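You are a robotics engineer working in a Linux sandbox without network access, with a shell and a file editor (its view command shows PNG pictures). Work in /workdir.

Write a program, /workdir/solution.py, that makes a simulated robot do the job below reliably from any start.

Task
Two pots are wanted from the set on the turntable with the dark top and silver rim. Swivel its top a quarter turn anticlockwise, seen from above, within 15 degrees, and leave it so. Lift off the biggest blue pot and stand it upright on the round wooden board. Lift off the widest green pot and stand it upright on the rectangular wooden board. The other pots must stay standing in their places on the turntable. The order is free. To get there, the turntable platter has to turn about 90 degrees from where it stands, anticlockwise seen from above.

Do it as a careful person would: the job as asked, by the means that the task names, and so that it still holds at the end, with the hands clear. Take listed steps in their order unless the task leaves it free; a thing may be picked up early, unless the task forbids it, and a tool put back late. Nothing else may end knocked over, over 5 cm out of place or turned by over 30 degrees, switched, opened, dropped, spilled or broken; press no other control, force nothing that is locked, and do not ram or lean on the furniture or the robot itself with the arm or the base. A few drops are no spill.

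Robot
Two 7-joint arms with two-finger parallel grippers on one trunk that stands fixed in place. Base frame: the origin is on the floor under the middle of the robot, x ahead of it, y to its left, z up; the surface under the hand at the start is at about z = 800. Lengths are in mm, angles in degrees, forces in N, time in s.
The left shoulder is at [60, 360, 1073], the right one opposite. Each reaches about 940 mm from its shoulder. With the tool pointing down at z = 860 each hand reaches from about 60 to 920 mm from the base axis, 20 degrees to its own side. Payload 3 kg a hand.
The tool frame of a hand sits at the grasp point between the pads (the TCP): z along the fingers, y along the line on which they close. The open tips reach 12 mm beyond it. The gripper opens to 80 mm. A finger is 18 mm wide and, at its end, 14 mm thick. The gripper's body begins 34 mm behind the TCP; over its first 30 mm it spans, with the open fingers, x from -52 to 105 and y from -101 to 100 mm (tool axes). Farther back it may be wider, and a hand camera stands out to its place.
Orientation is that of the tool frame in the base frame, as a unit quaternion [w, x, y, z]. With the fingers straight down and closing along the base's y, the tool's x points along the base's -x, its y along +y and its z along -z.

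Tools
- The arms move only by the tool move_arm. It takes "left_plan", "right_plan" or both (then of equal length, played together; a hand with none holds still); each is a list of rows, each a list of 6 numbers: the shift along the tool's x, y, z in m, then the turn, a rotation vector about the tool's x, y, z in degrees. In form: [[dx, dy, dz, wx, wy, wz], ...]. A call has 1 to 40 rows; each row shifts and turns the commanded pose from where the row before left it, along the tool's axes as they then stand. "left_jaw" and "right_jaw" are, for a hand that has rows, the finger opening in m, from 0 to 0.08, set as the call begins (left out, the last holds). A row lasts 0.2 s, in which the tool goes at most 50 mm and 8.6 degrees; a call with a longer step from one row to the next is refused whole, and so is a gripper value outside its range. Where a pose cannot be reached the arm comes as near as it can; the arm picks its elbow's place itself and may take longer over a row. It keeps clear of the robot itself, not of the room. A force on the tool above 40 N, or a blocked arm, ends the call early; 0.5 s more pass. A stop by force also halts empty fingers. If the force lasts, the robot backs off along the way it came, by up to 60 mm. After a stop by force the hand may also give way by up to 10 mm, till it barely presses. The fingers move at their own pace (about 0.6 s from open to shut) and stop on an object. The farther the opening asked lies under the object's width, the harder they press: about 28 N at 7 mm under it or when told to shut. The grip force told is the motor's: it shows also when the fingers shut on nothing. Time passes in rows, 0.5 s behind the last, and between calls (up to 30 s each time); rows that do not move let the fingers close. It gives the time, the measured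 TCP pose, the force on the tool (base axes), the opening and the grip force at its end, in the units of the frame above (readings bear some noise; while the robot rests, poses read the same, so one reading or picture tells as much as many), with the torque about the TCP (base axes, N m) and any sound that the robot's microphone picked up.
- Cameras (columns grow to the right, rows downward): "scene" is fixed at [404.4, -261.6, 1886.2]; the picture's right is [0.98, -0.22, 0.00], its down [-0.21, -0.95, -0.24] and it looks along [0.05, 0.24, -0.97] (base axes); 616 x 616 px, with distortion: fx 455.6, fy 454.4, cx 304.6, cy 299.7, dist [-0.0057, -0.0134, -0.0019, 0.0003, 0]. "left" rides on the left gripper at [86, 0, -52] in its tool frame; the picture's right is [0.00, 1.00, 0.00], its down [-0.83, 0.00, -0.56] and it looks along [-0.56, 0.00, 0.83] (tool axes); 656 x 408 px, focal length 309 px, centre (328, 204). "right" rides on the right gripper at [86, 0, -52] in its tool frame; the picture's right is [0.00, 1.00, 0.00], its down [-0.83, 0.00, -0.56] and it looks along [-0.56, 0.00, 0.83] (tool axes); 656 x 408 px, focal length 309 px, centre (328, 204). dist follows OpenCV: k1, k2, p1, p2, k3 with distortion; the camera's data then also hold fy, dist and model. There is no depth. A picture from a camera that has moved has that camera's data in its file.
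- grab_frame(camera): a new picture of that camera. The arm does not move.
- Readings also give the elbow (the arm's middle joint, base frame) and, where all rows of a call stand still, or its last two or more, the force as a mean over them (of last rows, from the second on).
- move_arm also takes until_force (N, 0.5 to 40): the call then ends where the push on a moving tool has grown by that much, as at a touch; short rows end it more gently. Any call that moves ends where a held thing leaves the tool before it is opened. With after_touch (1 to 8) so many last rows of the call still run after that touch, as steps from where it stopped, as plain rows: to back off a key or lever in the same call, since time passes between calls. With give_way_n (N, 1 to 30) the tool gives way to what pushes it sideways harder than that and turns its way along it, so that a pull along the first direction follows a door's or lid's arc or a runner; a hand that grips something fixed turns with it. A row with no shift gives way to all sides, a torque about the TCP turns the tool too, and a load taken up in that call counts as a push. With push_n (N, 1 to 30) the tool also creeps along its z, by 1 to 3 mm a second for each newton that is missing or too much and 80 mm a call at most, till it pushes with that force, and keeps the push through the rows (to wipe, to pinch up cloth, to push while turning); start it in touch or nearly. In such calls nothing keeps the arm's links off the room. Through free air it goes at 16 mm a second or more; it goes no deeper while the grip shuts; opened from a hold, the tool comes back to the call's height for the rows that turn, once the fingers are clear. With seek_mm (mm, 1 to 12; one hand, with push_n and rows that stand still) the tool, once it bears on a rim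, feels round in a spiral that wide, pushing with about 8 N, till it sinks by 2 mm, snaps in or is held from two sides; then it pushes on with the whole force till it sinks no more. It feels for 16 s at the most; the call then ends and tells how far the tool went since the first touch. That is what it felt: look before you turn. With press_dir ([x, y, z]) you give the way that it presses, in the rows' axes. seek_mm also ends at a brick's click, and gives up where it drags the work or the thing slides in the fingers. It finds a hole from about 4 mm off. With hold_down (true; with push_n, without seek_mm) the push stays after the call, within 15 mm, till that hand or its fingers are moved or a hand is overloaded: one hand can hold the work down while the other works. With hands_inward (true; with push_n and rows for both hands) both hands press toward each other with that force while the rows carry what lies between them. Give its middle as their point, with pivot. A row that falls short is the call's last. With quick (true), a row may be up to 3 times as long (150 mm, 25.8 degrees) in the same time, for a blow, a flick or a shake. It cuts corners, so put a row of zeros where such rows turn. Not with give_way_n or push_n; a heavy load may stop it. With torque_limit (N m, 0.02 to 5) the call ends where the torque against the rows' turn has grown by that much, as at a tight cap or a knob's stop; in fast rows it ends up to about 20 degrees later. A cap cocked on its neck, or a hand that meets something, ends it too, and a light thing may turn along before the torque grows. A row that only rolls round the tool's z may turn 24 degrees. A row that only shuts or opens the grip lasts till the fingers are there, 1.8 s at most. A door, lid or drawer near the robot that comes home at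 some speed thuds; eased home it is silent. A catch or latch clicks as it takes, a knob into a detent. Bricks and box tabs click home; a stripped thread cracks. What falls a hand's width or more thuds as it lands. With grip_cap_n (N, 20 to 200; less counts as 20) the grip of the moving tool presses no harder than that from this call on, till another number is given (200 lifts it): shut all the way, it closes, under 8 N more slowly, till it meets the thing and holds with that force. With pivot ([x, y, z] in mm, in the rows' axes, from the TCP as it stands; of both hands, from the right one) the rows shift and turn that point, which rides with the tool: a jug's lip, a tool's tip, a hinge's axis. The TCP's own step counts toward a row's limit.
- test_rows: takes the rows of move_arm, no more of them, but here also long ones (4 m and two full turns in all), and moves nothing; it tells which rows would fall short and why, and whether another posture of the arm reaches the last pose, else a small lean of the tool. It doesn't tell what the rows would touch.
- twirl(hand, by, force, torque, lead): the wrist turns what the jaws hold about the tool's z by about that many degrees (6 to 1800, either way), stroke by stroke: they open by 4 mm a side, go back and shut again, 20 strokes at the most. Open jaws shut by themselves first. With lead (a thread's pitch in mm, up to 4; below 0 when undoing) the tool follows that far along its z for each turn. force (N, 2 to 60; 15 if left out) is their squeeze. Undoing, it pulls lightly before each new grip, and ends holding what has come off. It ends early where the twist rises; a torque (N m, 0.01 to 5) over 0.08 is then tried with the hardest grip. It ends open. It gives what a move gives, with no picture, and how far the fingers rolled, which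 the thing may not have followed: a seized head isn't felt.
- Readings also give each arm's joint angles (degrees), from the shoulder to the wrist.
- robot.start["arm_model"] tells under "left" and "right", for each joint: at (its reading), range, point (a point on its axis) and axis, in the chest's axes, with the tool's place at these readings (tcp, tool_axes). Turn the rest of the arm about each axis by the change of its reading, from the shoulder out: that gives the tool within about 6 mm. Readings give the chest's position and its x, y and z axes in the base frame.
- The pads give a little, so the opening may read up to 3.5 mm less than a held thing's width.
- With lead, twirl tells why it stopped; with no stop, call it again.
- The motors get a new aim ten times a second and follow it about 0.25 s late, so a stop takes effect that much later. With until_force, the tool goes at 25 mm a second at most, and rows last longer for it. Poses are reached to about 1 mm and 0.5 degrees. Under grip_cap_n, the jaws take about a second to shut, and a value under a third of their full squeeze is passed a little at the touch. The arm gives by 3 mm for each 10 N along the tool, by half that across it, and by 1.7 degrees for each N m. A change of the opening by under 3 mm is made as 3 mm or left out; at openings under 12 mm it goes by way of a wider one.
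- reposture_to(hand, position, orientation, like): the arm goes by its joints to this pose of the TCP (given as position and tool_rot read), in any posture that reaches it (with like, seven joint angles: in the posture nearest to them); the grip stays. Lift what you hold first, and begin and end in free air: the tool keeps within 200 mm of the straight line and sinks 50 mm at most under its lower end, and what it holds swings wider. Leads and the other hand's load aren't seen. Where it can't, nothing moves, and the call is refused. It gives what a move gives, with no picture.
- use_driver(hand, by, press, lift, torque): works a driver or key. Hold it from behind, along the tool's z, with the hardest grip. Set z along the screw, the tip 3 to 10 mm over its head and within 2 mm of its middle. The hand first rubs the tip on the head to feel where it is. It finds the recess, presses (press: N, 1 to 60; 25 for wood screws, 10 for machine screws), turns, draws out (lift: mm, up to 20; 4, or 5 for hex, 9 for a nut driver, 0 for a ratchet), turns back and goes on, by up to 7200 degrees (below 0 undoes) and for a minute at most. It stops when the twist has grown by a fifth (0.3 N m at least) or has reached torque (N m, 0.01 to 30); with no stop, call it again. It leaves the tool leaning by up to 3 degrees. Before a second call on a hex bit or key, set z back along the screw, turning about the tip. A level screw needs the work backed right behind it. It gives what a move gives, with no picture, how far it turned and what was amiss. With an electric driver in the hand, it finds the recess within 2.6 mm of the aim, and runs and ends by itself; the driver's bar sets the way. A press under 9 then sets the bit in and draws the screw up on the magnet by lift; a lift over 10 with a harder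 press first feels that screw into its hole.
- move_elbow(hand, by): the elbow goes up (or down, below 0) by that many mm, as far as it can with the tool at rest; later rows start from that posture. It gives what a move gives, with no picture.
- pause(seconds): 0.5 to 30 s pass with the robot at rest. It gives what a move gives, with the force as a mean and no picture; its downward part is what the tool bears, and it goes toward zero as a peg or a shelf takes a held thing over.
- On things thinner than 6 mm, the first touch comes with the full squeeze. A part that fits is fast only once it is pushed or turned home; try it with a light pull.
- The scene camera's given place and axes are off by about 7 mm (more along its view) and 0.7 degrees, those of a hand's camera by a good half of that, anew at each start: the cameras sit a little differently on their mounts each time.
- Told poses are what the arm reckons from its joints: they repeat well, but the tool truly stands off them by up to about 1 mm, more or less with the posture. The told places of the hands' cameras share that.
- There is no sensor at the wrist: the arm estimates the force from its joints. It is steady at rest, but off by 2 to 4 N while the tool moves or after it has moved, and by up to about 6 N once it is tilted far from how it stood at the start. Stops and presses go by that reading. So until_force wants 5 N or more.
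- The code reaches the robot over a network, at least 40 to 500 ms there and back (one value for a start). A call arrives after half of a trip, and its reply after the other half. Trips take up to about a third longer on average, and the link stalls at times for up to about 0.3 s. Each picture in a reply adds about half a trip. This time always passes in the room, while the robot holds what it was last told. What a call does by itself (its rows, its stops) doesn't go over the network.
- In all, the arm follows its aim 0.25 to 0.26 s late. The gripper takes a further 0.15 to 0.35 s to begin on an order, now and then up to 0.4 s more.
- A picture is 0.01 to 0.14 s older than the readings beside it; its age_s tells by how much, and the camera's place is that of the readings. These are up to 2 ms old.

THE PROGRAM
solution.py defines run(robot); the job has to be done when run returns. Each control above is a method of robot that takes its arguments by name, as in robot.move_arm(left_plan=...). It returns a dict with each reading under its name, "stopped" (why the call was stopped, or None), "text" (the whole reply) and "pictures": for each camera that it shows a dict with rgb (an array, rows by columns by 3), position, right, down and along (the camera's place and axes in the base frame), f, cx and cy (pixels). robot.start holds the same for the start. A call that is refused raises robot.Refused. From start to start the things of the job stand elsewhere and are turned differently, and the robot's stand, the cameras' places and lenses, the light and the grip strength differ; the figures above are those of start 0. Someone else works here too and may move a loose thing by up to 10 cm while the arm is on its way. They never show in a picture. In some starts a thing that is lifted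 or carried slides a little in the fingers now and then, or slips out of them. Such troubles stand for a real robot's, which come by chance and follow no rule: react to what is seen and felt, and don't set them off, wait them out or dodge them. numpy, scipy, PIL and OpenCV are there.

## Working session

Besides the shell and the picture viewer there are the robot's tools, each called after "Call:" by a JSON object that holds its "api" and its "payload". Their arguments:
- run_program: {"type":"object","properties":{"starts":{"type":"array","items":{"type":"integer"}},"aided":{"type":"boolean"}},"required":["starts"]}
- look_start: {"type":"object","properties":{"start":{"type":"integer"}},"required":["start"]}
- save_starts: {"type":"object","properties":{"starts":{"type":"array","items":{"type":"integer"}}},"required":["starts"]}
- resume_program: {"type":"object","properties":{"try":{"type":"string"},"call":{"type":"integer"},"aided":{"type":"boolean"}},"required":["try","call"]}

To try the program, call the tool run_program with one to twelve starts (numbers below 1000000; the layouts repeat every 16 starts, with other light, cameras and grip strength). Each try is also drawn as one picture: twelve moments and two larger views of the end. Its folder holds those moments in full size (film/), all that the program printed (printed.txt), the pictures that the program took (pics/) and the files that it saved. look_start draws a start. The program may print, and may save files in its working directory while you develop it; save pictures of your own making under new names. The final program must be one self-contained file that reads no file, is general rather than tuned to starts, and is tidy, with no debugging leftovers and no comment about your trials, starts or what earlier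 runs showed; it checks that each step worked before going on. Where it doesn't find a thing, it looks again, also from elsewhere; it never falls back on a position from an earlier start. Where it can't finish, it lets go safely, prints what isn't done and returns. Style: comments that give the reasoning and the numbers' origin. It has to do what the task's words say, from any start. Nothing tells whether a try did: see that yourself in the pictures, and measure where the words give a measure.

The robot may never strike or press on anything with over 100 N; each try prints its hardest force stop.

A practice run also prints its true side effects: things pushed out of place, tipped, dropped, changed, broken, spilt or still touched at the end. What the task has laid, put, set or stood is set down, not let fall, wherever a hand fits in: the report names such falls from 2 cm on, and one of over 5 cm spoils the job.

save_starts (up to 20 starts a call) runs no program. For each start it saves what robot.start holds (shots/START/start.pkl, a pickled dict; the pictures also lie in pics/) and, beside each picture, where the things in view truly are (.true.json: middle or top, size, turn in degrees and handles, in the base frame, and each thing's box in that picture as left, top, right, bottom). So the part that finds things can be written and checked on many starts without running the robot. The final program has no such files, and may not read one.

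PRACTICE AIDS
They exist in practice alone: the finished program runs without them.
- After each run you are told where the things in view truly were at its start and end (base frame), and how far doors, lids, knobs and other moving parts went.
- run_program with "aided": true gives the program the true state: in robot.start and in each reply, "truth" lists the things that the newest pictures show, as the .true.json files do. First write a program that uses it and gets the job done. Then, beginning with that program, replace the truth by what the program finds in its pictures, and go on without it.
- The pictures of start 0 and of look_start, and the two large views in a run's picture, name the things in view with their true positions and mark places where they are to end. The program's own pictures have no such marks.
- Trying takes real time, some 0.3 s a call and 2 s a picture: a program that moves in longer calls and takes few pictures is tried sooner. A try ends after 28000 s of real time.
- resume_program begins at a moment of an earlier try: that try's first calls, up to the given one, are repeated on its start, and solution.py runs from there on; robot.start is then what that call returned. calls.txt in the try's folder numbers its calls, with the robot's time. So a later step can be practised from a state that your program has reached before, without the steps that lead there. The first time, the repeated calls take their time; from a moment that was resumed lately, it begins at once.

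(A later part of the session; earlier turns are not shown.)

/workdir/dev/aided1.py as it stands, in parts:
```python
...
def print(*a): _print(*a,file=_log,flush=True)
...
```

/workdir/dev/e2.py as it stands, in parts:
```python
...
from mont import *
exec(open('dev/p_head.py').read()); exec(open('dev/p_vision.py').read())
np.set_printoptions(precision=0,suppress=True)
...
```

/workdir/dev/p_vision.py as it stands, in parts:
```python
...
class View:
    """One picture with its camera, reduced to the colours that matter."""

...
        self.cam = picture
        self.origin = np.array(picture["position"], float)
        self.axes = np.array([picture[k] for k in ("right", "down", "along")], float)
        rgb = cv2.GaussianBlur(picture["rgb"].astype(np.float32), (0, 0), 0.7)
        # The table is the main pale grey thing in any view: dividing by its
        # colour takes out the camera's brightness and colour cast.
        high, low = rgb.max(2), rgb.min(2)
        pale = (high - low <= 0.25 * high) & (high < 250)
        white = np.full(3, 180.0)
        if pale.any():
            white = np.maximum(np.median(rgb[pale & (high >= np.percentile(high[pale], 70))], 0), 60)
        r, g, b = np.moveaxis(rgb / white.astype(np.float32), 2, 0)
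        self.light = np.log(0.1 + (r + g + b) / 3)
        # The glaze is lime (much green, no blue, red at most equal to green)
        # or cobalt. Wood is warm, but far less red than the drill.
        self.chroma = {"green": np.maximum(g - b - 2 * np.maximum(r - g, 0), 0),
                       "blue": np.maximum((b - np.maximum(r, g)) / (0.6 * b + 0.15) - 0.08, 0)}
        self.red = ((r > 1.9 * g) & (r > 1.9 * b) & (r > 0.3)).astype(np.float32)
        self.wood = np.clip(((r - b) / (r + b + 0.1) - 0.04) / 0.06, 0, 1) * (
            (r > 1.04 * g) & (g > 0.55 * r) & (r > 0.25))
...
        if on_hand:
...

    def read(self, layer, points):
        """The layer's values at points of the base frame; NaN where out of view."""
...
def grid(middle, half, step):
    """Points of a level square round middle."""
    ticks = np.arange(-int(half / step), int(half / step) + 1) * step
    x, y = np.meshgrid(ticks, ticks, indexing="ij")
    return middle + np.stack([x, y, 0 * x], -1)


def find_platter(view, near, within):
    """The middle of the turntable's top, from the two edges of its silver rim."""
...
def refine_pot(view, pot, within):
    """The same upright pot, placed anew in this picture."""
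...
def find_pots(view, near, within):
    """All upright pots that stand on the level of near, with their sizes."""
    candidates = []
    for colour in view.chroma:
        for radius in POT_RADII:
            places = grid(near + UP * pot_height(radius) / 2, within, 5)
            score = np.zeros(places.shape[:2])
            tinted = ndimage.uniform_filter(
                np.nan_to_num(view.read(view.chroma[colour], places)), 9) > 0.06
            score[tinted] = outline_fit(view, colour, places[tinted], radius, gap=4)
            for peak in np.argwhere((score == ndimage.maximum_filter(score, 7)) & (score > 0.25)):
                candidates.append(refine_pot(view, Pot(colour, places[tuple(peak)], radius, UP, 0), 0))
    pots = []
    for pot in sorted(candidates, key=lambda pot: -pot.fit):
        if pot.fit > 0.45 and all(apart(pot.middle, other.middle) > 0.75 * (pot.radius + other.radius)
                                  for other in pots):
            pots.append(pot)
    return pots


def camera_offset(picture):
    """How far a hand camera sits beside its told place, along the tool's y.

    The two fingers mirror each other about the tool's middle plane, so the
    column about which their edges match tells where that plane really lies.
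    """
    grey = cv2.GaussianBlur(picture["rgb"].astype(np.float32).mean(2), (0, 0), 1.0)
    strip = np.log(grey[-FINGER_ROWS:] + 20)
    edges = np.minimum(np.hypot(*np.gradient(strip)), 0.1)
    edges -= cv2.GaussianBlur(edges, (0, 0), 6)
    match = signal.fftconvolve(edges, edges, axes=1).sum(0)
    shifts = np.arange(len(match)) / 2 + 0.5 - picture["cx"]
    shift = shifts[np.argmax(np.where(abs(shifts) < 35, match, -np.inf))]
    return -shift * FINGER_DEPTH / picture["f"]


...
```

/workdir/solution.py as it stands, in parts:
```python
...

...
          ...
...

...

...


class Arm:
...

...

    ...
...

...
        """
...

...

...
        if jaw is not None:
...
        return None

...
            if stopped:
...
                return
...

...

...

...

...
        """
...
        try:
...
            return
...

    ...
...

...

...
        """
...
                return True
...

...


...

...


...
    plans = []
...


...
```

```bash
cd /workdir
cat > dev/p_head.py <<'EOF'
"""Turn the turntable a quarter turn, then stand two of its pots on their boards.

A fingertip pressed on the platter drags it round. Each pot is then pinched by
its wall (the green one is wider than the jaws open), carried off and lowered
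until it touches. The cameras check every step before the next one begins.

Lengths are in mm and angles in degrees, in the base frame unless said otherwise.
"""
import itertools
from collections import namedtuple

import cv2
import numpy as np
from scipy import ndimage, signal
from scipy.spatial.transform import Rotation

UP = np.array([0.0, 0.0, 1.0])

# Sizes of the things, as measured on them. Their places always come from pictures.
TABLE = 800.0
PLATTER_TOP = TABLE + 125
PLATTER_RADIUS = 150
PLATTER_EDGES = ((143, 0), (150, 10))   # the bevelled rim's two edges: radius, depth under the top
POT_HEIGHT = 54                         # of both wanted pots; the small ones are about 42
# All pots are bulged bowls: their radius against their height, both as fractions.
POT_PROFILE = np.array([(0, 0.48), (0.1, 0.68), (0.26, 0.88), (0.5, 0.99), (0.72, 0.99), (0.97, 0.88)])
POT_RADII = (25, 28, 31, 34.5, 38, 43, 48.5, 54)    # sizes tried in a picture, about 11 % apart
DRILL_RADIUS, DRILL_TOP = 100, TABLE + 190          # the one tall thing near the boards

# What goes where. The other pots have radii of 28 (blue) and up to 31 (green).
Order = namedtuple("Order", "name colour radius board board_size board_top")
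ORDERS = (Order("biggest blue pot", "blue", 38, "round", (230, 230), TABLE + 8),
          Order("widest green pot", "green", 48.5, "rectangular", (260, 170), TABLE + 12))
QUARTER_TURN = 90

# The robot, from its description and its arm model.
SHOULDER = np.array([60.0, 360.0, 1073.0])          # the left one
CAMERA = np.array([86.0, 0.0, -52.0])               # in the tool frame
CAMERA_SLANT = 34                                   # its view against the tool's z
FINGER_DEPTH = 80                                   # from it to the fingers, along its view
PINCH_OPENING = 30      # 12 mm of room on each side of a wall, and still fits the blue pot's mouth

Pot = namedtuple("Pot", "colour middle radius axis fit")
Board = namedtuple("Board", "middle yaw fit")
Cylinder = namedtuple("Cylinder", "middle radius top")


class Trouble(Exception):
    """A step did not go as planned."""


def unit(angle):
    """The level unit vector at this angle from the base's x."""
    return np.array([np.cos(np.radians(angle)), np.sin(np.radians(angle)), 0.0])


def direction(vector):
    return np.degrees(np.arctan2(vector[1], vector[0]))


def apart(a, b):
    """Distance as seen from above."""
    return np.hypot(*(a - b)[:2])


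def at_height(point, z):
    return np.array([point[0], point[1], z], float)


def turned(point, about, angle):
    return about + Rotation.from_euler("z", angle, degrees=True).apply(point - about)


def pot_height(radius):
    return min(POT_HEIGHT, 1.42 * radius)


EOF
cat >> dev/p_vision.py <<'EOF'


def board_mask(order, yaw, offsets, margin=0):
    """Which of these offsets from its middle lie on the board, grown by margin."""
    length, width = np.array(order.board_size) / 2 + margin
    if order.board == "round":
        return np.hypot(offsets[..., 0], offsets[..., 1]) <= length
    return (abs(offsets @ unit(yaw)) <= length) & (abs(offsets @ unit(yaw + 90)) <= width)


def find_board(view, order, near, within):
    """The board of this shape, or None. Part of it may be out of view or behind a pot."""
    step = 4
    places = grid(at_height(near, order.board_top), within + 180, step)
    known = view.read(view.open, places) > 0.9
    wood = np.nan_to_num(view.read(view.wood, places)) * known
    offsets = grid(np.zeros(3), 180, step)
    away = np.linalg.norm(places - at_height(near, order.board_top), axis=2)
    best, best_score = None, 0
    for yaw in [0] if order.board == "round" else range(0, 180, 3):
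        shape = board_mask(order, yaw, offsets)
        border = board_mask(order, yaw, offsets, 20) & ~shape
        inside, seen, spill = (signal.fftconvolve(layer, mask.astype(float), "same") for layer, mask
                               in ((wood, shape), (known.astype(float), shape), (wood, border)))
        # Wood inside counts for a place; table inside and wood just outside count
        # against it. Of places that the view cannot tell apart, the nearest wins.
        score = np.where(away <= within, 2 * inside - seen - spill - 0.1 * away, 0)
        peak = np.unravel_index(np.argmax(score), score.shape)
        if score[peak] > best_score and seen[peak] > 0.2 * shape.sum():
            best_score = score[peak]
            best = Board(places[peak], yaw, inside[peak] / (seen[peak] + spill[peak]))
    # The one board's outline laid on the other overlaps it by 0.7 at best.
    return best if best and best.fit > 0.83 else None


def find_drill(view):
    """The drill as an obstacle, by its red shell; an empty list if it is not in view."""
    places = grid(np.array([550.0, 0.0, TABLE + 110]), 600, 5)
    red = ndimage.uniform_filter(np.nan_to_num(view.read(view.red, places)), 21)
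    if red.max() < 0.15:
        return []
    return [Cylinder(places[np.unravel_index(np.argmax(red), red.shape)], DRILL_RADIUS, DRILL_TOP)]


def turn_between(before, after, platter):
    """How far the platter has turned, from the pattern of the pots on it.

    The pattern is irregular, so one angle fits best even if a pot is gone or moved.
    """
    pairs = [(a, b) for a in before for b in after
             if a.colour == b.colour and abs(a.radius - b.radius) < 8]
    angles = np.arange(-90, 270, 0.5)
    votes = np.zeros(len(angles))
    for a, b in pairs:
        moved = turned(a.middle, platter, angles)
        votes += np.exp(-0.5 * (np.hypot(*(moved - b.middle)[:, :2].T) / 10) ** 2)
    if votes.max() < 1.8:
        raise Trouble("the pots on the turntable could not be matched to tell its turn")
    return angles[np.argmax(votes)]


EOF
python3 - <<'EOF'
s=open('dev/p_vision.py').read()
s=s.replace('''        self.glazed = ((self.chroma["green"] > 0.2) | (self.chroma["blue"] > 0.2)).astype(np.float32)
''','''        # Where a board can show at all: not behind a pot, nor in the rows
        # that the fingers reach into in a hand's picture.
        self.open = ((self.chroma["green"] < 0.25) & (self.chroma["blue"] < 0.25)).astype(np.float32)
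        if on_hand:
            self.open[-FINGER_ROWS:] = 0
''').replace("def __init__(self, picture):","def __init__(self, picture, on_hand=False):").replace("grey[-110:]","grey[-FINGER_ROWS:]").replace("pot.fit > 0.25 and all","pot.fit > 0.45 and all").replace("                                 for other in pots)","                                  for other in pots)")
open('dev/p_vision.py','w').write(s)
s=open('dev/p_head.py').read()
s=s.replace("PINCH_OPENING =","FINGER_ROWS = 110                                   # they fill the lowest rows of its picture\nPINCH_OPENING =")
open('dev/p_head.py','w').write(s)
EOF
cat > dev/p_arm.py <<'EOF'
# ---------------------------------------------------------------- moving

def tool_rotation(heading, pitch, roll=0):
    """Fingers down, their tips pitched toward heading; at roll 0 the camera is behind them."""
    return Rotation.from_euler("ZYZ", [heading, 180 - pitch, roll], degrees=True).as_matrix()


class Arm:
    """One arm, with absolute poses in place of the controller's relative rows."""

    def __init__(self, robot, name):
        self.robot, self.name = robot, name
        self.side = 1 if name == "left" else -1     # the right arm mirrors the left
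        self.shoulder = SHOULDER * [1, self.side, 1]
        self.parked = False
        self.offsets = [camera_offset(robot.start["pictures"][name])]
        self.note(robot.start)

    def note(self, reply):
        w, x, y, z = reply[self.name + "_tool_rot"]
        self.rotation = Rotation.from_quat([x, y, z, w]).as_matrix()
        self.position = np.array(reply[self.name + "_position"], float)
        self.opening = reply[self.name + "_grip_width"]

    def bearing(self, point):
        return direction(point - self.shoulder)

    def stretch(self, position, rotation):
        """Distance from shoulder to wrist: 719 is the straight arm, 212 the folded one.

        The wrist lies 207 behind the TCP and 88 beside the tool's axis.
        """
        reach = position - 207 * rotation[:, 2] - self.shoulder
        along = reach @ rotation[:, 2]
        return np.hypot(np.linalg.norm(reach - along * rotation[:, 2]) - 88, along)

    def rows(self, way, step):
        """Rows from the present pose through these (position, rotation) poses."""
        position, rotation, rows = self.position, self.rotation, []
        for goal, goal_rotation in way:
            turn = Rotation.from_matrix(rotation.T @ goal_rotation).as_rotvec(degrees=True)
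            count = int(np.ceil(max(np.linalg.norm(goal - position) / step, np.linalg.norm(turn) / 7, 1)))
            for _ in range(count):
                rows.append([*(rotation.T @ (goal - position) / count / 1000), *(turn / count)])
                rotation = rotation @ Rotation.from_rotvec(turn / count, degrees=True).as_matrix()
            position = goal
        return np.array(rows).tolist()

    def play(self, way, step=40, jaw=None, **options):
        """Follow the poses; returns why the move was stopped, or None."""
        self.parked = False
        if jaw is not None:
            options[self.name + "_jaw"] = jaw / 1000
        rows = self.rows(way, step)
        for first in range(0, len(rows), 40):
            reply = self.robot.move_arm(**{self.name + "_plan": rows[first:first + 40]}, **options)
            self.note(reply)
            if reply["stopped"]:
                return reply["stopped"]
        return None

    def move(self, way, step=40, within=6, **options):
        """Follow the poses, which must bring the hand to the last of them."""
        for _ in range(3):
            stopped = self.play(way, step, **options)
            if stopped:
                raise Trouble(f"the {self.name} arm was {stopped}")
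            if np.linalg.norm(self.position - way[-1][0]) <= within:
                return
            way = way[-1:]
        raise Trouble(f"the {self.name} arm fell short of its goal")

    def can_follow(self, way):
        rows = self.rows(way, 40)
        if len(rows) > 40:
            rows = self.rows(way, 100)[:40]
        return "every row is in reach" in self.robot.test_rows(**{self.name + "_plan": rows})["text"]

    def rise(self, height):
        """Straight up to this height, if the hand is lower."""
        if self.position[2] < height - 5:
            self.play([(at_height(self.position, height), self.rotation)])

    def travel(self, position, heading, pitch, roll=0):
        """Through free air to a pose, arriving with the elbow up.

        Under rows the elbow drifts until a joint meets its limit, so every
        long move goes by the joints and names the posture to end in.
        """
        self.parked = False
        rotation = tool_rotation(heading, pitch, roll)
        bearing = self.bearing(position)
        like = [-self.side * bearing, 10, 0, 100, 0, 70 - pitch, self.side * (heading - bearing) - roll]
        x, y, z, w = Rotation.from_matrix(rotation).as_quat()
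        try:
            reply = self.robot.reposture_to(hand=self.name, position=position.tolist(),
                                            orientation=[w, x, y, z], like=like)
        except self.robot.Refused:
            self.move([(position, rotation)], within=15)
            return
        self.note(reply)
        if reply["stopped"]:
            raise Trouble(f"the {self.name} arm was {reply['stopped']}")

    def grip(self, opening):
        self.play([(self.position, self.rotation)], jaw=opening)

    def holds_wall(self):
        """A pot's wall is about 5 thick and reads more where it is curved or slanted."""
        return 2 < self.opening < 16

    def touch_down(self, lowest):
        """Lower the hand until something bears it; False if nothing does above lowest.

        The force is only estimated, so a touch counts once it is felt twice at one height.
        """
        goal, rotation, felt = at_height(self.position, lowest), self.rotation, np.inf
        for _ in range(8):
            if not self.play([(goal, rotation)], step=2.5, until_force=5):
                return False
            if felt - self.position[2] < 1.5:
                return True
            felt = self.position[2]
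        return False

    def look(self):
        """A new picture, its camera's place corrected by where the fingers show in it."""
        picture = dict(self.robot.grab_frame(camera=self.name)["pictures"][self.name])
        self.offsets.append(camera_offset(picture))
        picture["position"] = picture["position"] + np.median(self.offsets) * np.array(picture["right"])
        return View(picture, on_hand=True)


EOF
cat > dev/p_plan.py <<'EOF'
# ---------------------------------------------------------------- planning

def hand_points(opening):
    """Points on the hand's outside in the tool frame: fingers, body, camera blocks, flange."""
    fingers = [(x, side * (opening / 2 + y), z) for x in (-9, 9) for side in (-1, 1)
               for y, z in ((0, 12), (14, 12), (14, -9), (20, -20), (26, -32))]
    body = [(x, y, z) for x in (-21, 21) for y in range(-100, 101, 10) for z in (-35, -100)]
    cameras = [(x, y, -46) for x in (-52, 70, 88, 105) for y in (-17, 0, 17)]
    flange = [55 * unit(a) - z * UP for a in range(0, 360, 45) for z in (120, 200)]
    return np.array(fingers + body + cameras + flange, float)


def clearance(points, position, rotation, obstacles):
    """The least gap between the hand's points at this pose and the obstacles."""
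    points = position + points @ rotation.T
    return min((np.maximum(np.hypot(*(points - middle)[:, :2].T) - radius, points[:, 2] - top).min()
                for middle, radius, top in obstacles), default=np.inf)


def as_obstacle(pot):
    return Cylinder(pot.middle, pot.radius, pot.middle[2] + pot_height(pot.radius) / 2)


def strain(arm, position, rotation):
    """A cost for poses near the ends of the arm's reach, where it tracks badly."""
    stretch = arm.stretch(position, rotation)
    return max(stretch - 690, 0) + 3 * max(stretch - 712, 0) + 0.25 * max(300 - stretch, 0)


class Stroke(namedtuple("Stroke", "arm platter start span pitch")):
    """A fingertip's drag along an arc on the platter, beginning at the angle start."""

    RADIUS = 128    # 15 inside the flat top's edge, for leverage and to stay clear of the pots

    def heading(self, angle):
        # Following the platter's turn by half keeps both the twist under the
        # fingertip and the reach small.
        midway = self.platter + self.RADIUS * unit(self.start + self.span / 2)
        return self.arm.bearing(midway) + (angle - self.span / 2) / 2

    def pose(self, angle, above=0):
        rotation = tool_rotation(self.heading(angle), self.pitch)
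        tip = self.platter + self.RADIUS * unit(self.start + angle) + above * UP
        return tip - rotation @ [9, 0, 12], rotation    # the pitched tips touch with this edge


def plan_stroke(arms, platter, pots, span):
    """The stroke with most room and reach that turns the platter by span, or by half of it."""
    points = hand_points(0)

    def judge(stroke):
        angles = np.linspace(0, stroke.span, 4)
        gap = min(clearance(points, *stroke.pose(angle), [
            as_obstacle(pot._replace(middle=turned(pot.middle, platter, angle))) for pot in pots])
            for angle in angles)
        effort = max(strain(stroke.arm, *stroke.pose(angle, 40)) for angle in angles)
        return min(gap, 15) - effort - 0.1 * stroke.pitch if gap > 5 and effort < 25 else -np.inf

    for part in (span, span / 2):
        stroke = max((Stroke(arm, platter, start, part, pitch) for arm in arms
                      for start in range(100, 261, 8) for pitch in (12, 20, 28)), key=judge)
        if judge(stroke) > -np.inf:
            return stroke
    raise Trouble("there is no free place on the platter within reach")


class Pinch(namedtuple("Pinch", "arm radius side pitch")):
    """A grip on a pot's left (side 1) or right wall, one finger inside it.

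    The pitch is about the closing line, so the pads stay upright like the wall.
    The same pinch at any heading holds the pot upright.
    """

    @property
    def height(self):
        """Of the TCP above the pot's foot.

        At 19 under the rim the pads lie on the upright belly of the wall;
        a pitched hand stops earlier, with its body 4 above the rim.
        """
        pitch = np.radians(self.pitch)
        return POT_HEIGHT - min(19, 35 * np.cos(pitch) - 21 * np.sin(pitch) - 4)

    def pose(self, foot, heading, above=0):
        wall = foot + (self.radius - 4) * unit(heading + 90 * self.side)
        return wall + (self.height + above) * UP, tool_rotation(heading, self.pitch)

    def headings(self, foot, obstacles):
        """The headings at which a pot can stand at foot in this pinch, each with a merit."""
        points = hand_points(PINCH_OPENING)
        found = []
        # The last joint's range (-209 to 119) allows these turns off the arm's own line.
        for swing in range(-160, 61, 10):
            heading = self.arm.bearing(foot) + self.arm.side * swing
            effort = max(strain(self.arm, *self.pose(foot, heading, above)) for above in (0, 60))
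            if effort < 40:
                gap = clearance(points, *self.pose(foot, heading), obstacles)
                if gap > 2:
                    found.append((min(gap, 15) - effort - 0.04 * abs(swing), heading))
        return sorted(found, reverse=True)


def plan_pinch(arms, order, foot, goal, obstacles):
    """The pinch and heading that best serve both to take the pot at foot and to stand it at goal."""
    plans = []
    for arm, side, pitch in itertools.product(arms, (1, -1), range(0, 41, 5)):
        pinch = Pinch(arm, order.radius, side, pitch)
        take, put = pinch.headings(foot, obstacles), pinch.headings(goal, obstacles)
        if take and put:
            # Less pitch means a deeper, surer grip.
            plans.append((take[0][0] + put[0][0] - 0.3 * pitch, pinch, take[0][1]))
    if not plans:
        raise Trouble(f"no grip on the {order.name} is free and within reach")
    return max(plans, key=lambda plan: plan[0])[1:]


EOF
cat > dev/p_job.py <<'EOF'
# ---------------------------------------------------------------- the job

class Job:
    CRUISE = 1100   # height of the TCP for free travel: 50 of sag still clears pots and drill

    def __init__(self, robot):
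        self.robot = robot
        self.arms = [Arm(robot, "left"), Arm(robot, "right")]
        self.platter = None     # middle of the turntable's top
        self.first_pots = []    # the pots on it before the turn
        self.pots = []          # and as last seen
        self.boards = {}
        self.drill = []
        self.placed = {}        # wanted pots that stand on their boards

    # -- looking

    def park(self, arm):
        """Out to the side, clear of the other arm and of the scene camera's view."""
        if not arm.parked:
            arm.rise(self.CRUISE)
            arm.travel(np.array([330.0, 600.0 * arm.side, 1250.0]), 0, 0)
            arm.parked = True

    def make_room(self, arm):
        """Park the other arm and bring this one up to where it can travel."""
        for other in self.arms:
            if other is not arm:
                self.park(other)
        arm.rise(self.CRUISE)

    def scene(self):
        return View(self.robot.grab_frame(camera="scene")["pictures"]["scene"])

    def look_down(self, target, height=330, arm=None):
        """A hand camera's picture of target from above, where the pots hide each other least.

        With the camera ahead of the fingers, the pitch that a far target needs
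        for reach also turns the view straight down.
        """
        if arm is None:
            arm = min(self.arms, key=lambda arm: apart(arm.shoulder, target) + 100 * arm.parked)
        self.make_room(arm)
        heading = arm.bearing(target)
        pitch = np.interp(apart(arm.shoulder, target), (350, 850, 1000), (0, 48, 62))
        height = max(height, self.CRUISE + 100 - target[2])
        camera = target + height * (UP - np.tan(np.radians(pitch - CAMERA_SLANT)) * unit(heading))
        arm.travel(camera - tool_rotation(heading, pitch, 180) @ CAMERA, heading, pitch, 180)
        if arm.opening < 75:
            arm.grip(80)
        return arm.look()

    def survey_turntable(self, near, within=40):
        """Measure the platter and the pots on it; True if both were seen."""
        for height in (330, 400):
            view = self.look_down(at_height(near, PLATTER_TOP), height)
            platter, fit = find_platter(view, near, within)
            pots = [pot for pot in find_pots(view, platter, PLATTER_RADIUS)
                    if apart(pot.middle, platter) < PLATTER_RADIUS]
            if fit > 0.45 and len(pots) >= 3:
                self.platter, self.pots = platter, pots
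                return True
        return False

    def resurvey(self):
        if not self.survey_turntable(self.platter) and not self.survey_turntable(self.platter, 130):
            raise Trouble("the turntable is no longer seen")

    def find_things(self):
        """The scene camera tells roughly where to look; the hands look where it fails."""
        for arm in self.arms:
            self.park(arm)
        view = self.scene()
        self.drill = find_drill(view)
        ahead = np.array([400.0, 0.0, TABLE])
        for order in ORDERS:
            self.boards[order] = find_board(view, order, ahead, 600)
        for y in (250, -250, 0, 450, -450):
            if not all(self.boards.values()):
                hand_view = self.look_down(ahead + [0, y, 0], 450)
                self.drill = self.drill or find_drill(hand_view)
                for order in ORDERS:
                    self.boards[order] = self.boards[order] or find_board(hand_view, order, ahead, 600)
        guesses = [(find_platter(view, np.array([750.0, 0.0]), 400)[0], 60)]
        guesses += [(np.array([800.0, y, PLATTER_TOP]), 200) for y in (0, 250, -250)]
        if not any(self.survey_turntable(*guess) for guess in guesses):
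            raise Trouble("the turntable was not found")
        self.first_pots = self.pots

    def level_at(self, point):
        """The height of the table or board under this point."""
        for order, board in self.boards.items():
            if board and board_mask(order, board.yaw, point - board.middle):
                return order.board_top
        return TABLE

    def pot_on_table(self, view, order, near, within):
        """The wanted pot standing on the table or a board in this picture, or None."""
        for pot in find_pots(view, at_height(near, TABLE + 5), within):
            # What stands on the platter would be misjudged as a larger pot farther down.
            sight = pot.middle - view.origin
            passing = view.origin + sight * (PLATTER_TOP + 25 - view.origin[2]) / sight[2]
            if (pot.colour == order.colour and abs(pot.radius / order.radius - 1) < 0.15
                    and apart(passing, self.platter) > PLATTER_RADIUS - 10):
                middle = at_height(pot.middle, self.level_at(pot.middle) + POT_HEIGHT / 2)
                return refine_pot(view, pot._replace(middle=middle, radius=order.radius), 12)
        return None

    def locate(self, order, last_seen):
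        """The wanted pot: on the turntable or, if it has left that, anywhere on the table."""
        self.resurvey()
        pots = [pot for pot in self.pots if pot.colour == order.colour]
        pot = max(pots, key=lambda pot: pot.radius, default=None)
        if pot and pot.radius > 0.87 * order.radius:
            self.pots.remove(pot)
            return pot._replace(middle=at_height(pot.middle, PLATTER_TOP + POT_HEIGHT / 2),
                                radius=order.radius)
        for arm in self.arms:
            self.park(arm)
        pot = self.pot_on_table(self.scene(), order, np.array([600.0, 0.0]), 500)
        spots = [pot.middle] if pot else []
        spots += [last_seen] if last_seen is not None else []
        spots += [np.array([x, y, TABLE]) for x in (650.0, 400.0) for y in (250, -250)]
        for spot in spots:
            pot = self.pot_on_table(self.look_down(at_height(spot, TABLE)), order, spot, 280)
            if pot:
                return pot
        raise Trouble(f"the {order.name} was not found standing anywhere")

    # -- the turn

    def turn_so_far(self):
        return turn_between(self.first_pots, self.pots, self.platter)

    def drag(self, stroke):
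        arm = stroke.arm
        self.make_room(arm)
        position, rotation = stroke.pose(0)
        heading = stroke.heading(0)
        arm.travel(at_height(position - 80 * unit(heading), self.CRUISE), heading, stroke.pitch)
        arm.move([stroke.pose(0, 70)], jaw=0)
        try:
            arm.move([stroke.pose(0, 10)], step=10, until_force=8)
            if not arm.touch_down(position[2] - 8) or arm.position[2] > position[2] + 6:
                raise Trouble("the fingertip did not meet the platter's top")
            above = arm.position[2] - position[2]
            angles = np.linspace(0, stroke.span, int(abs(stroke.span) / 3) + 2)[1:]
            # 8 N is well over the force estimate's error, and far from tipping the stand.
            arm.play([stroke.pose(angle, above) for angle in angles],
                     push_n=8, press_dir=(-arm.rotation.T @ UP).tolist())
        finally:
            arm.rise(PLATTER_TOP + 90)
            self.withdraw(arm)

    def swivel(self):
        """Drag the platter until the pots show a quarter turn, within a third of the tolerance."""
        for _ in range(5):
            missing = QUARTER_TURN - self.turn_so_far()
            if abs(missing) <= 5:
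                return
            try:
                self.drag(plan_stroke(self.arms, self.platter, self.pots, missing))
            except Trouble as trouble:
                print(f"Turning again: {trouble}.")
            self.resurvey()

    # -- the pots

    def withdraw(self, arm):
        """Up to the travel height, and back a little if the arm is stretched."""
        back = 80 if arm.stretch(arm.position, arm.rotation) > 620 else 0
        goal = arm.position - back * unit(arm.bearing(arm.position))
        arm.play([(at_height(goal, max(goal[2], self.CRUISE)), arm.rotation)])

    def obstacles(self):
        return (self.drill + [as_obstacle(pot) for pot in self.pots + list(self.placed.values())]
                + [Cylinder(self.platter, PLATTER_RADIUS, PLATTER_TOP)])

    def take(self, pinch, heading, pot):
        """Close on the pot's wall; returns where its foot stood."""
        arm = pinch.arm
        self.make_room(arm)
        foot = pot.middle - POT_HEIGHT / 2 * UP
        position, rotation = pinch.pose(foot, heading)
        # From 90 back along the fingers the pot is in the middle of the picture.
        vantage = position - 90 * rotation[:, 2]
        arm.travel(at_height(vantage - 40 * unit(heading), self.CRUISE), heading, pinch.pitch)
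        arm.move([(vantage, rotation)], jaw=PINCH_OPENING)
        pot = refine_pot(arm.look(), pot, 21)
        if pot.fit < 0.5:
            raise Trouble("the pot is no longer where it was seen")
        foot = pot.middle - POT_HEIGHT / 2 * UP
        arm.move([pinch.pose(foot, heading, 42)], step=20, within=2)
        arm.move([pinch.pose(foot, heading)], step=5, within=3, until_force=8)
        arm.grip(0)
        if not arm.holds_wall():
            raise Trouble("the fingers did not close on the pot's wall")
        return foot

    def carry(self, pinch, foot, heading, order):
        """Bring the held pot over its board; returns the heading it arrives with."""
        arm, goal = pinch.arm, self.boards[order].middle
        if foot[2] > TABLE + 50:
            # Over the other pots, then off the platter on the robot's side.
            high = PLATTER_TOP + POT_HEIGHT + 12
            gate = at_height(self.platter - (PLATTER_RADIUS + 70) * unit(0), high)
            start = [at_height(foot, high), gate]
        else:
            start = [at_height(foot, HOVER)]
        points = np.vstack([hand_points(0), pot_points(pinch)])
        # Low over the table, so that a slip is a short fall; over the top if something is in the way.
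        for height, (_, arrival) in itertools.product(
                (HOVER, DRILL_TOP + 20), pinch.headings(goal, self.obstacles())[:6]):
            way = [pinch.pose(point, heading) for point in start]
            for part in np.linspace(0, 1, 11):
                point = start[-1] + part * (goal - start[-1])
                z = max(height, np.interp(part, (0, 0.3), (start[-1][2], height)))
                way.append(pinch.pose(at_height(point, z), heading + part * (arrival - heading)))
            if (all(clearance(points, *pose, self.obstacles()) > 10 for pose in way[len(start):])
                    and arm.can_follow(way)):
                arm.move(way[:1], step=15)
                arm.move(way[1:], step=30)
                return arrival
        raise Trouble(f"there is no free way to the {order.board} board")

    def aim_at_board(self, pinch, heading, order):
        """Centre the held pot over its board, which someone may have moved by up to 100."""
        arm = pinch.arm
        for _ in range(5):
            expected = self.boards[order].middle
            board = find_board(arm.look(), order, expected, 140)
            if board is None:
                arm.rise(arm.position[2] + 80)      # a wider view
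                continue
            self.boards[order] = board
            height = arm.position[2] - pinch.height
            options = [option for _, option in pinch.headings(board.middle, self.obstacles())]
            if not options:
                break
            heading = min(options, key=lambda option: abs(option - heading))
            arm.move([pinch.pose(at_height(board.middle, height), heading)], step=25)
            if apart(board.middle, expected) < 35:
                return heading
        raise Trouble(f"the {order.board} board is not seen within reach under the pot")

    def set_down(self, pinch, foot, heading):
        """Stand the held pot at foot. The fingers open only once it is borne."""
        arm = pinch.arm
        # The pot may have slid down or tilted in the fingers, so the feeling starts 25 early.
        arm.move([pinch.pose(foot, heading, 25)], step=20)
        if not arm.touch_down(pinch.pose(foot, heading, -15)[0][2]):
            raise Trouble("the pot met nothing to stand on")
        self.let_go(arm)

    def let_go(self, arm):
        arm.grip(PINCH_OPENING)
        arm.play([(arm.position + 50 * UP, arm.rotation)], step=10)
        self.withdraw(arm)

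    def free_hand(self, arm):
        """After trouble: lower what is still held onto what is under it, and clear off."""
        if arm.holds_wall():
            arm.touch_down(TABLE + 20)
        self.let_go(arm)

    def on_board(self, order):
        """Look at the board: the wanted pot if it stands upright on or beside it, else None."""
        self.placed.pop(order, None)
        for height in (330, 450):
            view = self.look_down(self.boards[order].middle, height)
            self.boards[order] = find_board(view, order, self.boards[order].middle, 140) or self.boards[order]
            pot = self.pot_on_table(view, order, self.boards[order].middle, 200)
            if pot:
                if apart(pot.middle, self.boards[order].middle) < 30:
                    self.placed[order] = pot
                return pot
        return None

    def deliver(self, order):
        if not self.boards[order]:
            raise Trouble(f"the {order.board} board was not found")
        pot = last_seen = None
        for _ in range(6):
            pot = pot or self.locate(order, last_seen)
            pinch, heading = plan_pinch(self.arms, order, pot.middle - POT_HEIGHT / 2 * UP,
                                        self.boards[order].middle, self.obstacles())
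            try:
                foot = self.take(pinch, heading, pot)
                heading = self.carry(pinch, foot, heading, order)
                heading = self.aim_at_board(pinch, heading, order)
                self.set_down(pinch, self.boards[order].middle, heading)
            except Trouble as trouble:
                print(f"Trying the {order.name} again: {trouble}.")
                last_seen, pot = pinch.arm.position, None
                self.free_hand(pinch.arm)
                continue
            pot = self.on_board(order)
            if order in self.placed:
                return
        raise Trouble(f"the {order.name} could not be stood on its board")

    # -- the whole

    def attempt(self, step, *arguments):
        """Run a step; trouble in it is told and does not keep the other steps from running."""
        try:
            step(*arguments)
            return True
        except (Trouble, self.robot.Refused) as trouble:
            print(f"Not done: {trouble}.")
            return False

    def check_turn(self):
        self.resurvey()
        self.swivel()
        turn = self.turn_so_far()
        if abs(turn - QUARTER_TURN) > 12:
            raise Trouble(f"the turntable has turned by {turn:.0f} degrees")
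        print(f"The turntable has turned by {turn:.0f} degrees.")

    def run(self):
        if self.attempt(self.find_things):
            # The turn comes first: it brings the wanted pots toward the robot.
            self.attempt(self.swivel)
            for order in ORDERS:
                if self.attempt(self.deliver, order):
                    print(f"The {order.name} stands on the {order.board} board.")
            # Lifting the pots can nudge the platter.
            self.attempt(self.check_turn)
        for arm in self.arms:
            self.attempt(self.park, arm)


def run(robot):
    Job(robot).run()
EOF
python3 - <<'EOF'
s=open('dev/p_plan.py').read()
s=s.replace('''def plan_pinch(''','''def pot_points(pinch):
    """Points round the foot of the held pot, in the tool frame."""
    position, rotation = pinch.pose(np.zeros(3), 0)
    return (np.array([pinch.radius * unit(a) for a in range(0, 360, 30)]) - position) @ rotation


def plan_pinch(''')
open('dev/p_plan.py','w').write(s)
s=open('dev/p_head.py').read()
s=s.replace("QUARTER_TURN = 90\n","QUARTER_TURN = 90\nHOVER = TABLE + 85      # height of a carried pot's foot: over the rolling pin (55) and the other pot (66)\n")
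open('dev/p_head.py','w').write(s)
EOF
cat > dev/p_debug.py <<'EOF'


# DEBUG
import pickle, traceback, time
np.set_printoptions(precision=1,suppress=True,linewidth=200)
_log=open('log.txt','w')
def L(*a): print(*a,file=_log,flush=True)
def _short(x):
    if isinstance(x,Arm): return x.name
    if isinstance(x,Order): return x.colour
    if isinstance(x,View): return 'view'
    if isinstance(x,Pot): return '%s%.0f@%s:%.2f'%(x.colour[0],x.radius,x.middle,x.fit)
    if isinstance(x,(tuple,list)): return '('+' '.join(_short(y) for y in x)+')'
    if isinstance(x,(float,np.floating)): return '%.2f'%x
    return str(x)
def _wrap(n):
    f=globals()[n]
    def g(*a,**k):
        t=time.process_time(); r=f(*a,**k); L(' ',n,'%.1fs'%(time.process_time()-t),_short(r)); return r
    globals()[n]=g
for _n in 'find_platter find_pots find_board find_drill turn_between plan_stroke plan_pinch'.split(): _wrap(_n)
class Spy:
    def __init__(s,r): s._r=r; s.start=r.start; s.Refused=r.Refused; s.n=0
    def __getattr__(s,n):
        f=getattr(s._r,n)
        def g(**k):
            try: r=f(**k)
            except s._r.Refused as e: L('REFUSED',n,e); raise
            s.n+=1
            h=k.get('hand') or ('left' if 'left_plan' in k else 'right')
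            who=[fr.name for fr in traceback.extract_stack()[:-1] if fr.name not in('run','attempt','g','play','move','<genexpr>')][-3:]
            if n=='grab_frame':
                L(s.n,'PIC',k['camera'],'/'.join(who),[(t['name'][:5],t['centre'],t.get('tilt',t.get('now'))) for t in r.get('truth',[]) if 'centre' in t and t['name'][:5] in('large','wide ','turnt','clay ') or t['name']=='wooden bat'] or '')
                pickle.dump(r,open('%03d_%s.pkl'%(s.n,k['camera']),'wb'))
            elif n=='test_rows': L(s.n,'test',r['text'][:150].replace('\n',' '))
            else: L(s.n,r['clock'],'/'.join(who),h[0],r[h+'_position'],'F',r[h+'_wrist_force'],'w',r[h+'_grip_width'],'q',[round(q) for q in r[h+'_joint angles']],(r['stopped'] or '')[:110],[l for l in r['text'].split('\n') if 'sound' in l or 'heard' in l] or '')
            return r
        return g
def run(robot):
    Job(Spy(robot)).run()
EOF
cat > dev/build.sh <<'EOF'
cd /workdir/dev; cat p_head.py p_vision.py p_arm.py p_plan.py p_job.py > ../solution.py
[ "$1" = dbg ] && cat p_debug.py >> ../solution.py
python3 -m py_compile ../solution.py; rm -rf ../__pycache__
EOF
bash dev/build.sh dbg
```

```text
(no output)
```

Call:
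{"api": "run_program", "payload": {"starts": [15], "aided": true}}

```text
start 15: the program crashed; ended at 80 s after 40 calls; force stops 0; side effects: none; picture: runs/007_start15/film.png
truly, at the start (base frame, mm): turntable platter middle [930.0, -100.0, 919.0], turned to -0.0 degrees (shut 0.0, open 90.0); large round pot middle [957.0, 4.0, 952.0], turned -98.0 degrees; wooden bat middle [405.0, -362.0, 804.0], turned -7.0 degrees; wide round pot middle [1003.0, -67.0, 952.0], turned -98.0 degrees; clay board top [388.0, 219.0, 812.0], turned 80.0 degrees; drill clutch ring middle [713.0, 309.0, 958.0], turned to 320.4 degrees (shut 0.0, open 320.0); rolling pin middle [585.0, -440.0, 828.0], turned -90.0 degrees; drill chuck with its bit middle [750.0, 315.0, 958.0], turned to 0.0 degrees (shut 0.0, open 90.0); cordless drill middle [658.0, 299.0, 893.0], turned 10.0 degrees; cut-out clay disc middle [680.0, -430.0, 809.0], turned -90.0 degrees; cut-out clay disc middle [700.0, -410.0, 809.0], turned -90.0 degrees; scrap dish middle [700.0, -430.0, 818.0], turned -90.0 degrees; cut-out clay disc middle [700.0, -450.0, 809.0], turned -90.0 degrees; cut-out clay disc middle [720.0, -430.0, 809.0], turned -90.0 degrees; small round pot middle [849.0, -174.0, 946.0], turned -98.0 degrees; wooden rib middle [630.0, 123.0, 803.0], turned -20.0 degrees
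truly, at the end (base frame, mm): turntable platter middle [930.0, -100.0, 919.0], turned to 87.4 degrees (shut 0.0, open 90.0); large round pot middle [406.0, -366.0, 835.0], turned 78.0 degrees; wooden bat middle [405.0, -362.0, 804.0], turned -7.0 degrees; wide round pot middle [901.0, -26.0, 952.0], turned -11.0 degrees; clay board top [388.0, 219.0, 812.0], turned 80.0 degrees; small round pot middle [883.0, -114.0, 946.0], turned -11.0 degrees; small round pot middle [950.0, -163.0, 946.0], turned -11.0 degrees; slant-mouthed pot middle [998.0, -125.0, 943.0], turned -11.0 degrees; small round pot middle [1001.0, -184.0, 946.0], turned -11.0 degrees; turntable base middle [930.0, -100.0, 851.0], turned -90.0 degrees; water bowl middle [420.0, 580.0, 831.0], turned -90.0 degrees
truly, parts that move: turntable platter turns from 0 (shut) to 90 (open) degrees: -0 at the start, -0 to 90.4 on the way, 87.4 at the end; drill clutch ring turns from 0 (shut) to 320 (open) degrees: 320.4 at the start, 320.4 to 320.4 on the way, 320.4 at the end; drill chuck with its bit turns from 0 (shut) to 90 (open) degrees: 0 at the start, 0 to 0 on the way, 0 at the end
The biggest blue pot stands on the round board.
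Traceback (most recent call last):
  File "solution.py", line 916, in run
    Job(Spy(robot)).run()
    ~~~~~~~~~~~~~~~~~~~^^
  File "solution.py", line 867, in run
    if self.attempt(self.deliver, order):
       ~~~~~~~~~~~~^^^^^^^^^^^^^^^^^^^^^
  File "solution.py", line 848, in attempt
    step(*arguments)
    ~~~~^^^^^^^^^^^^
  File "solution.py", line 825, in deliver
    pot = pot or self.locate(order, last_seen)
                 ~~~~~~~~~~~^^^^^^^^^^^^^^^^^^
  File "solution.py", line 656, in locate
    self.pots.remove(pot)
    ~~~~~~~~~~~~~~~~^^^^^
ValueError: The truth value of an array with more than one element is ambiguous. Use a.any() or a.all()
```

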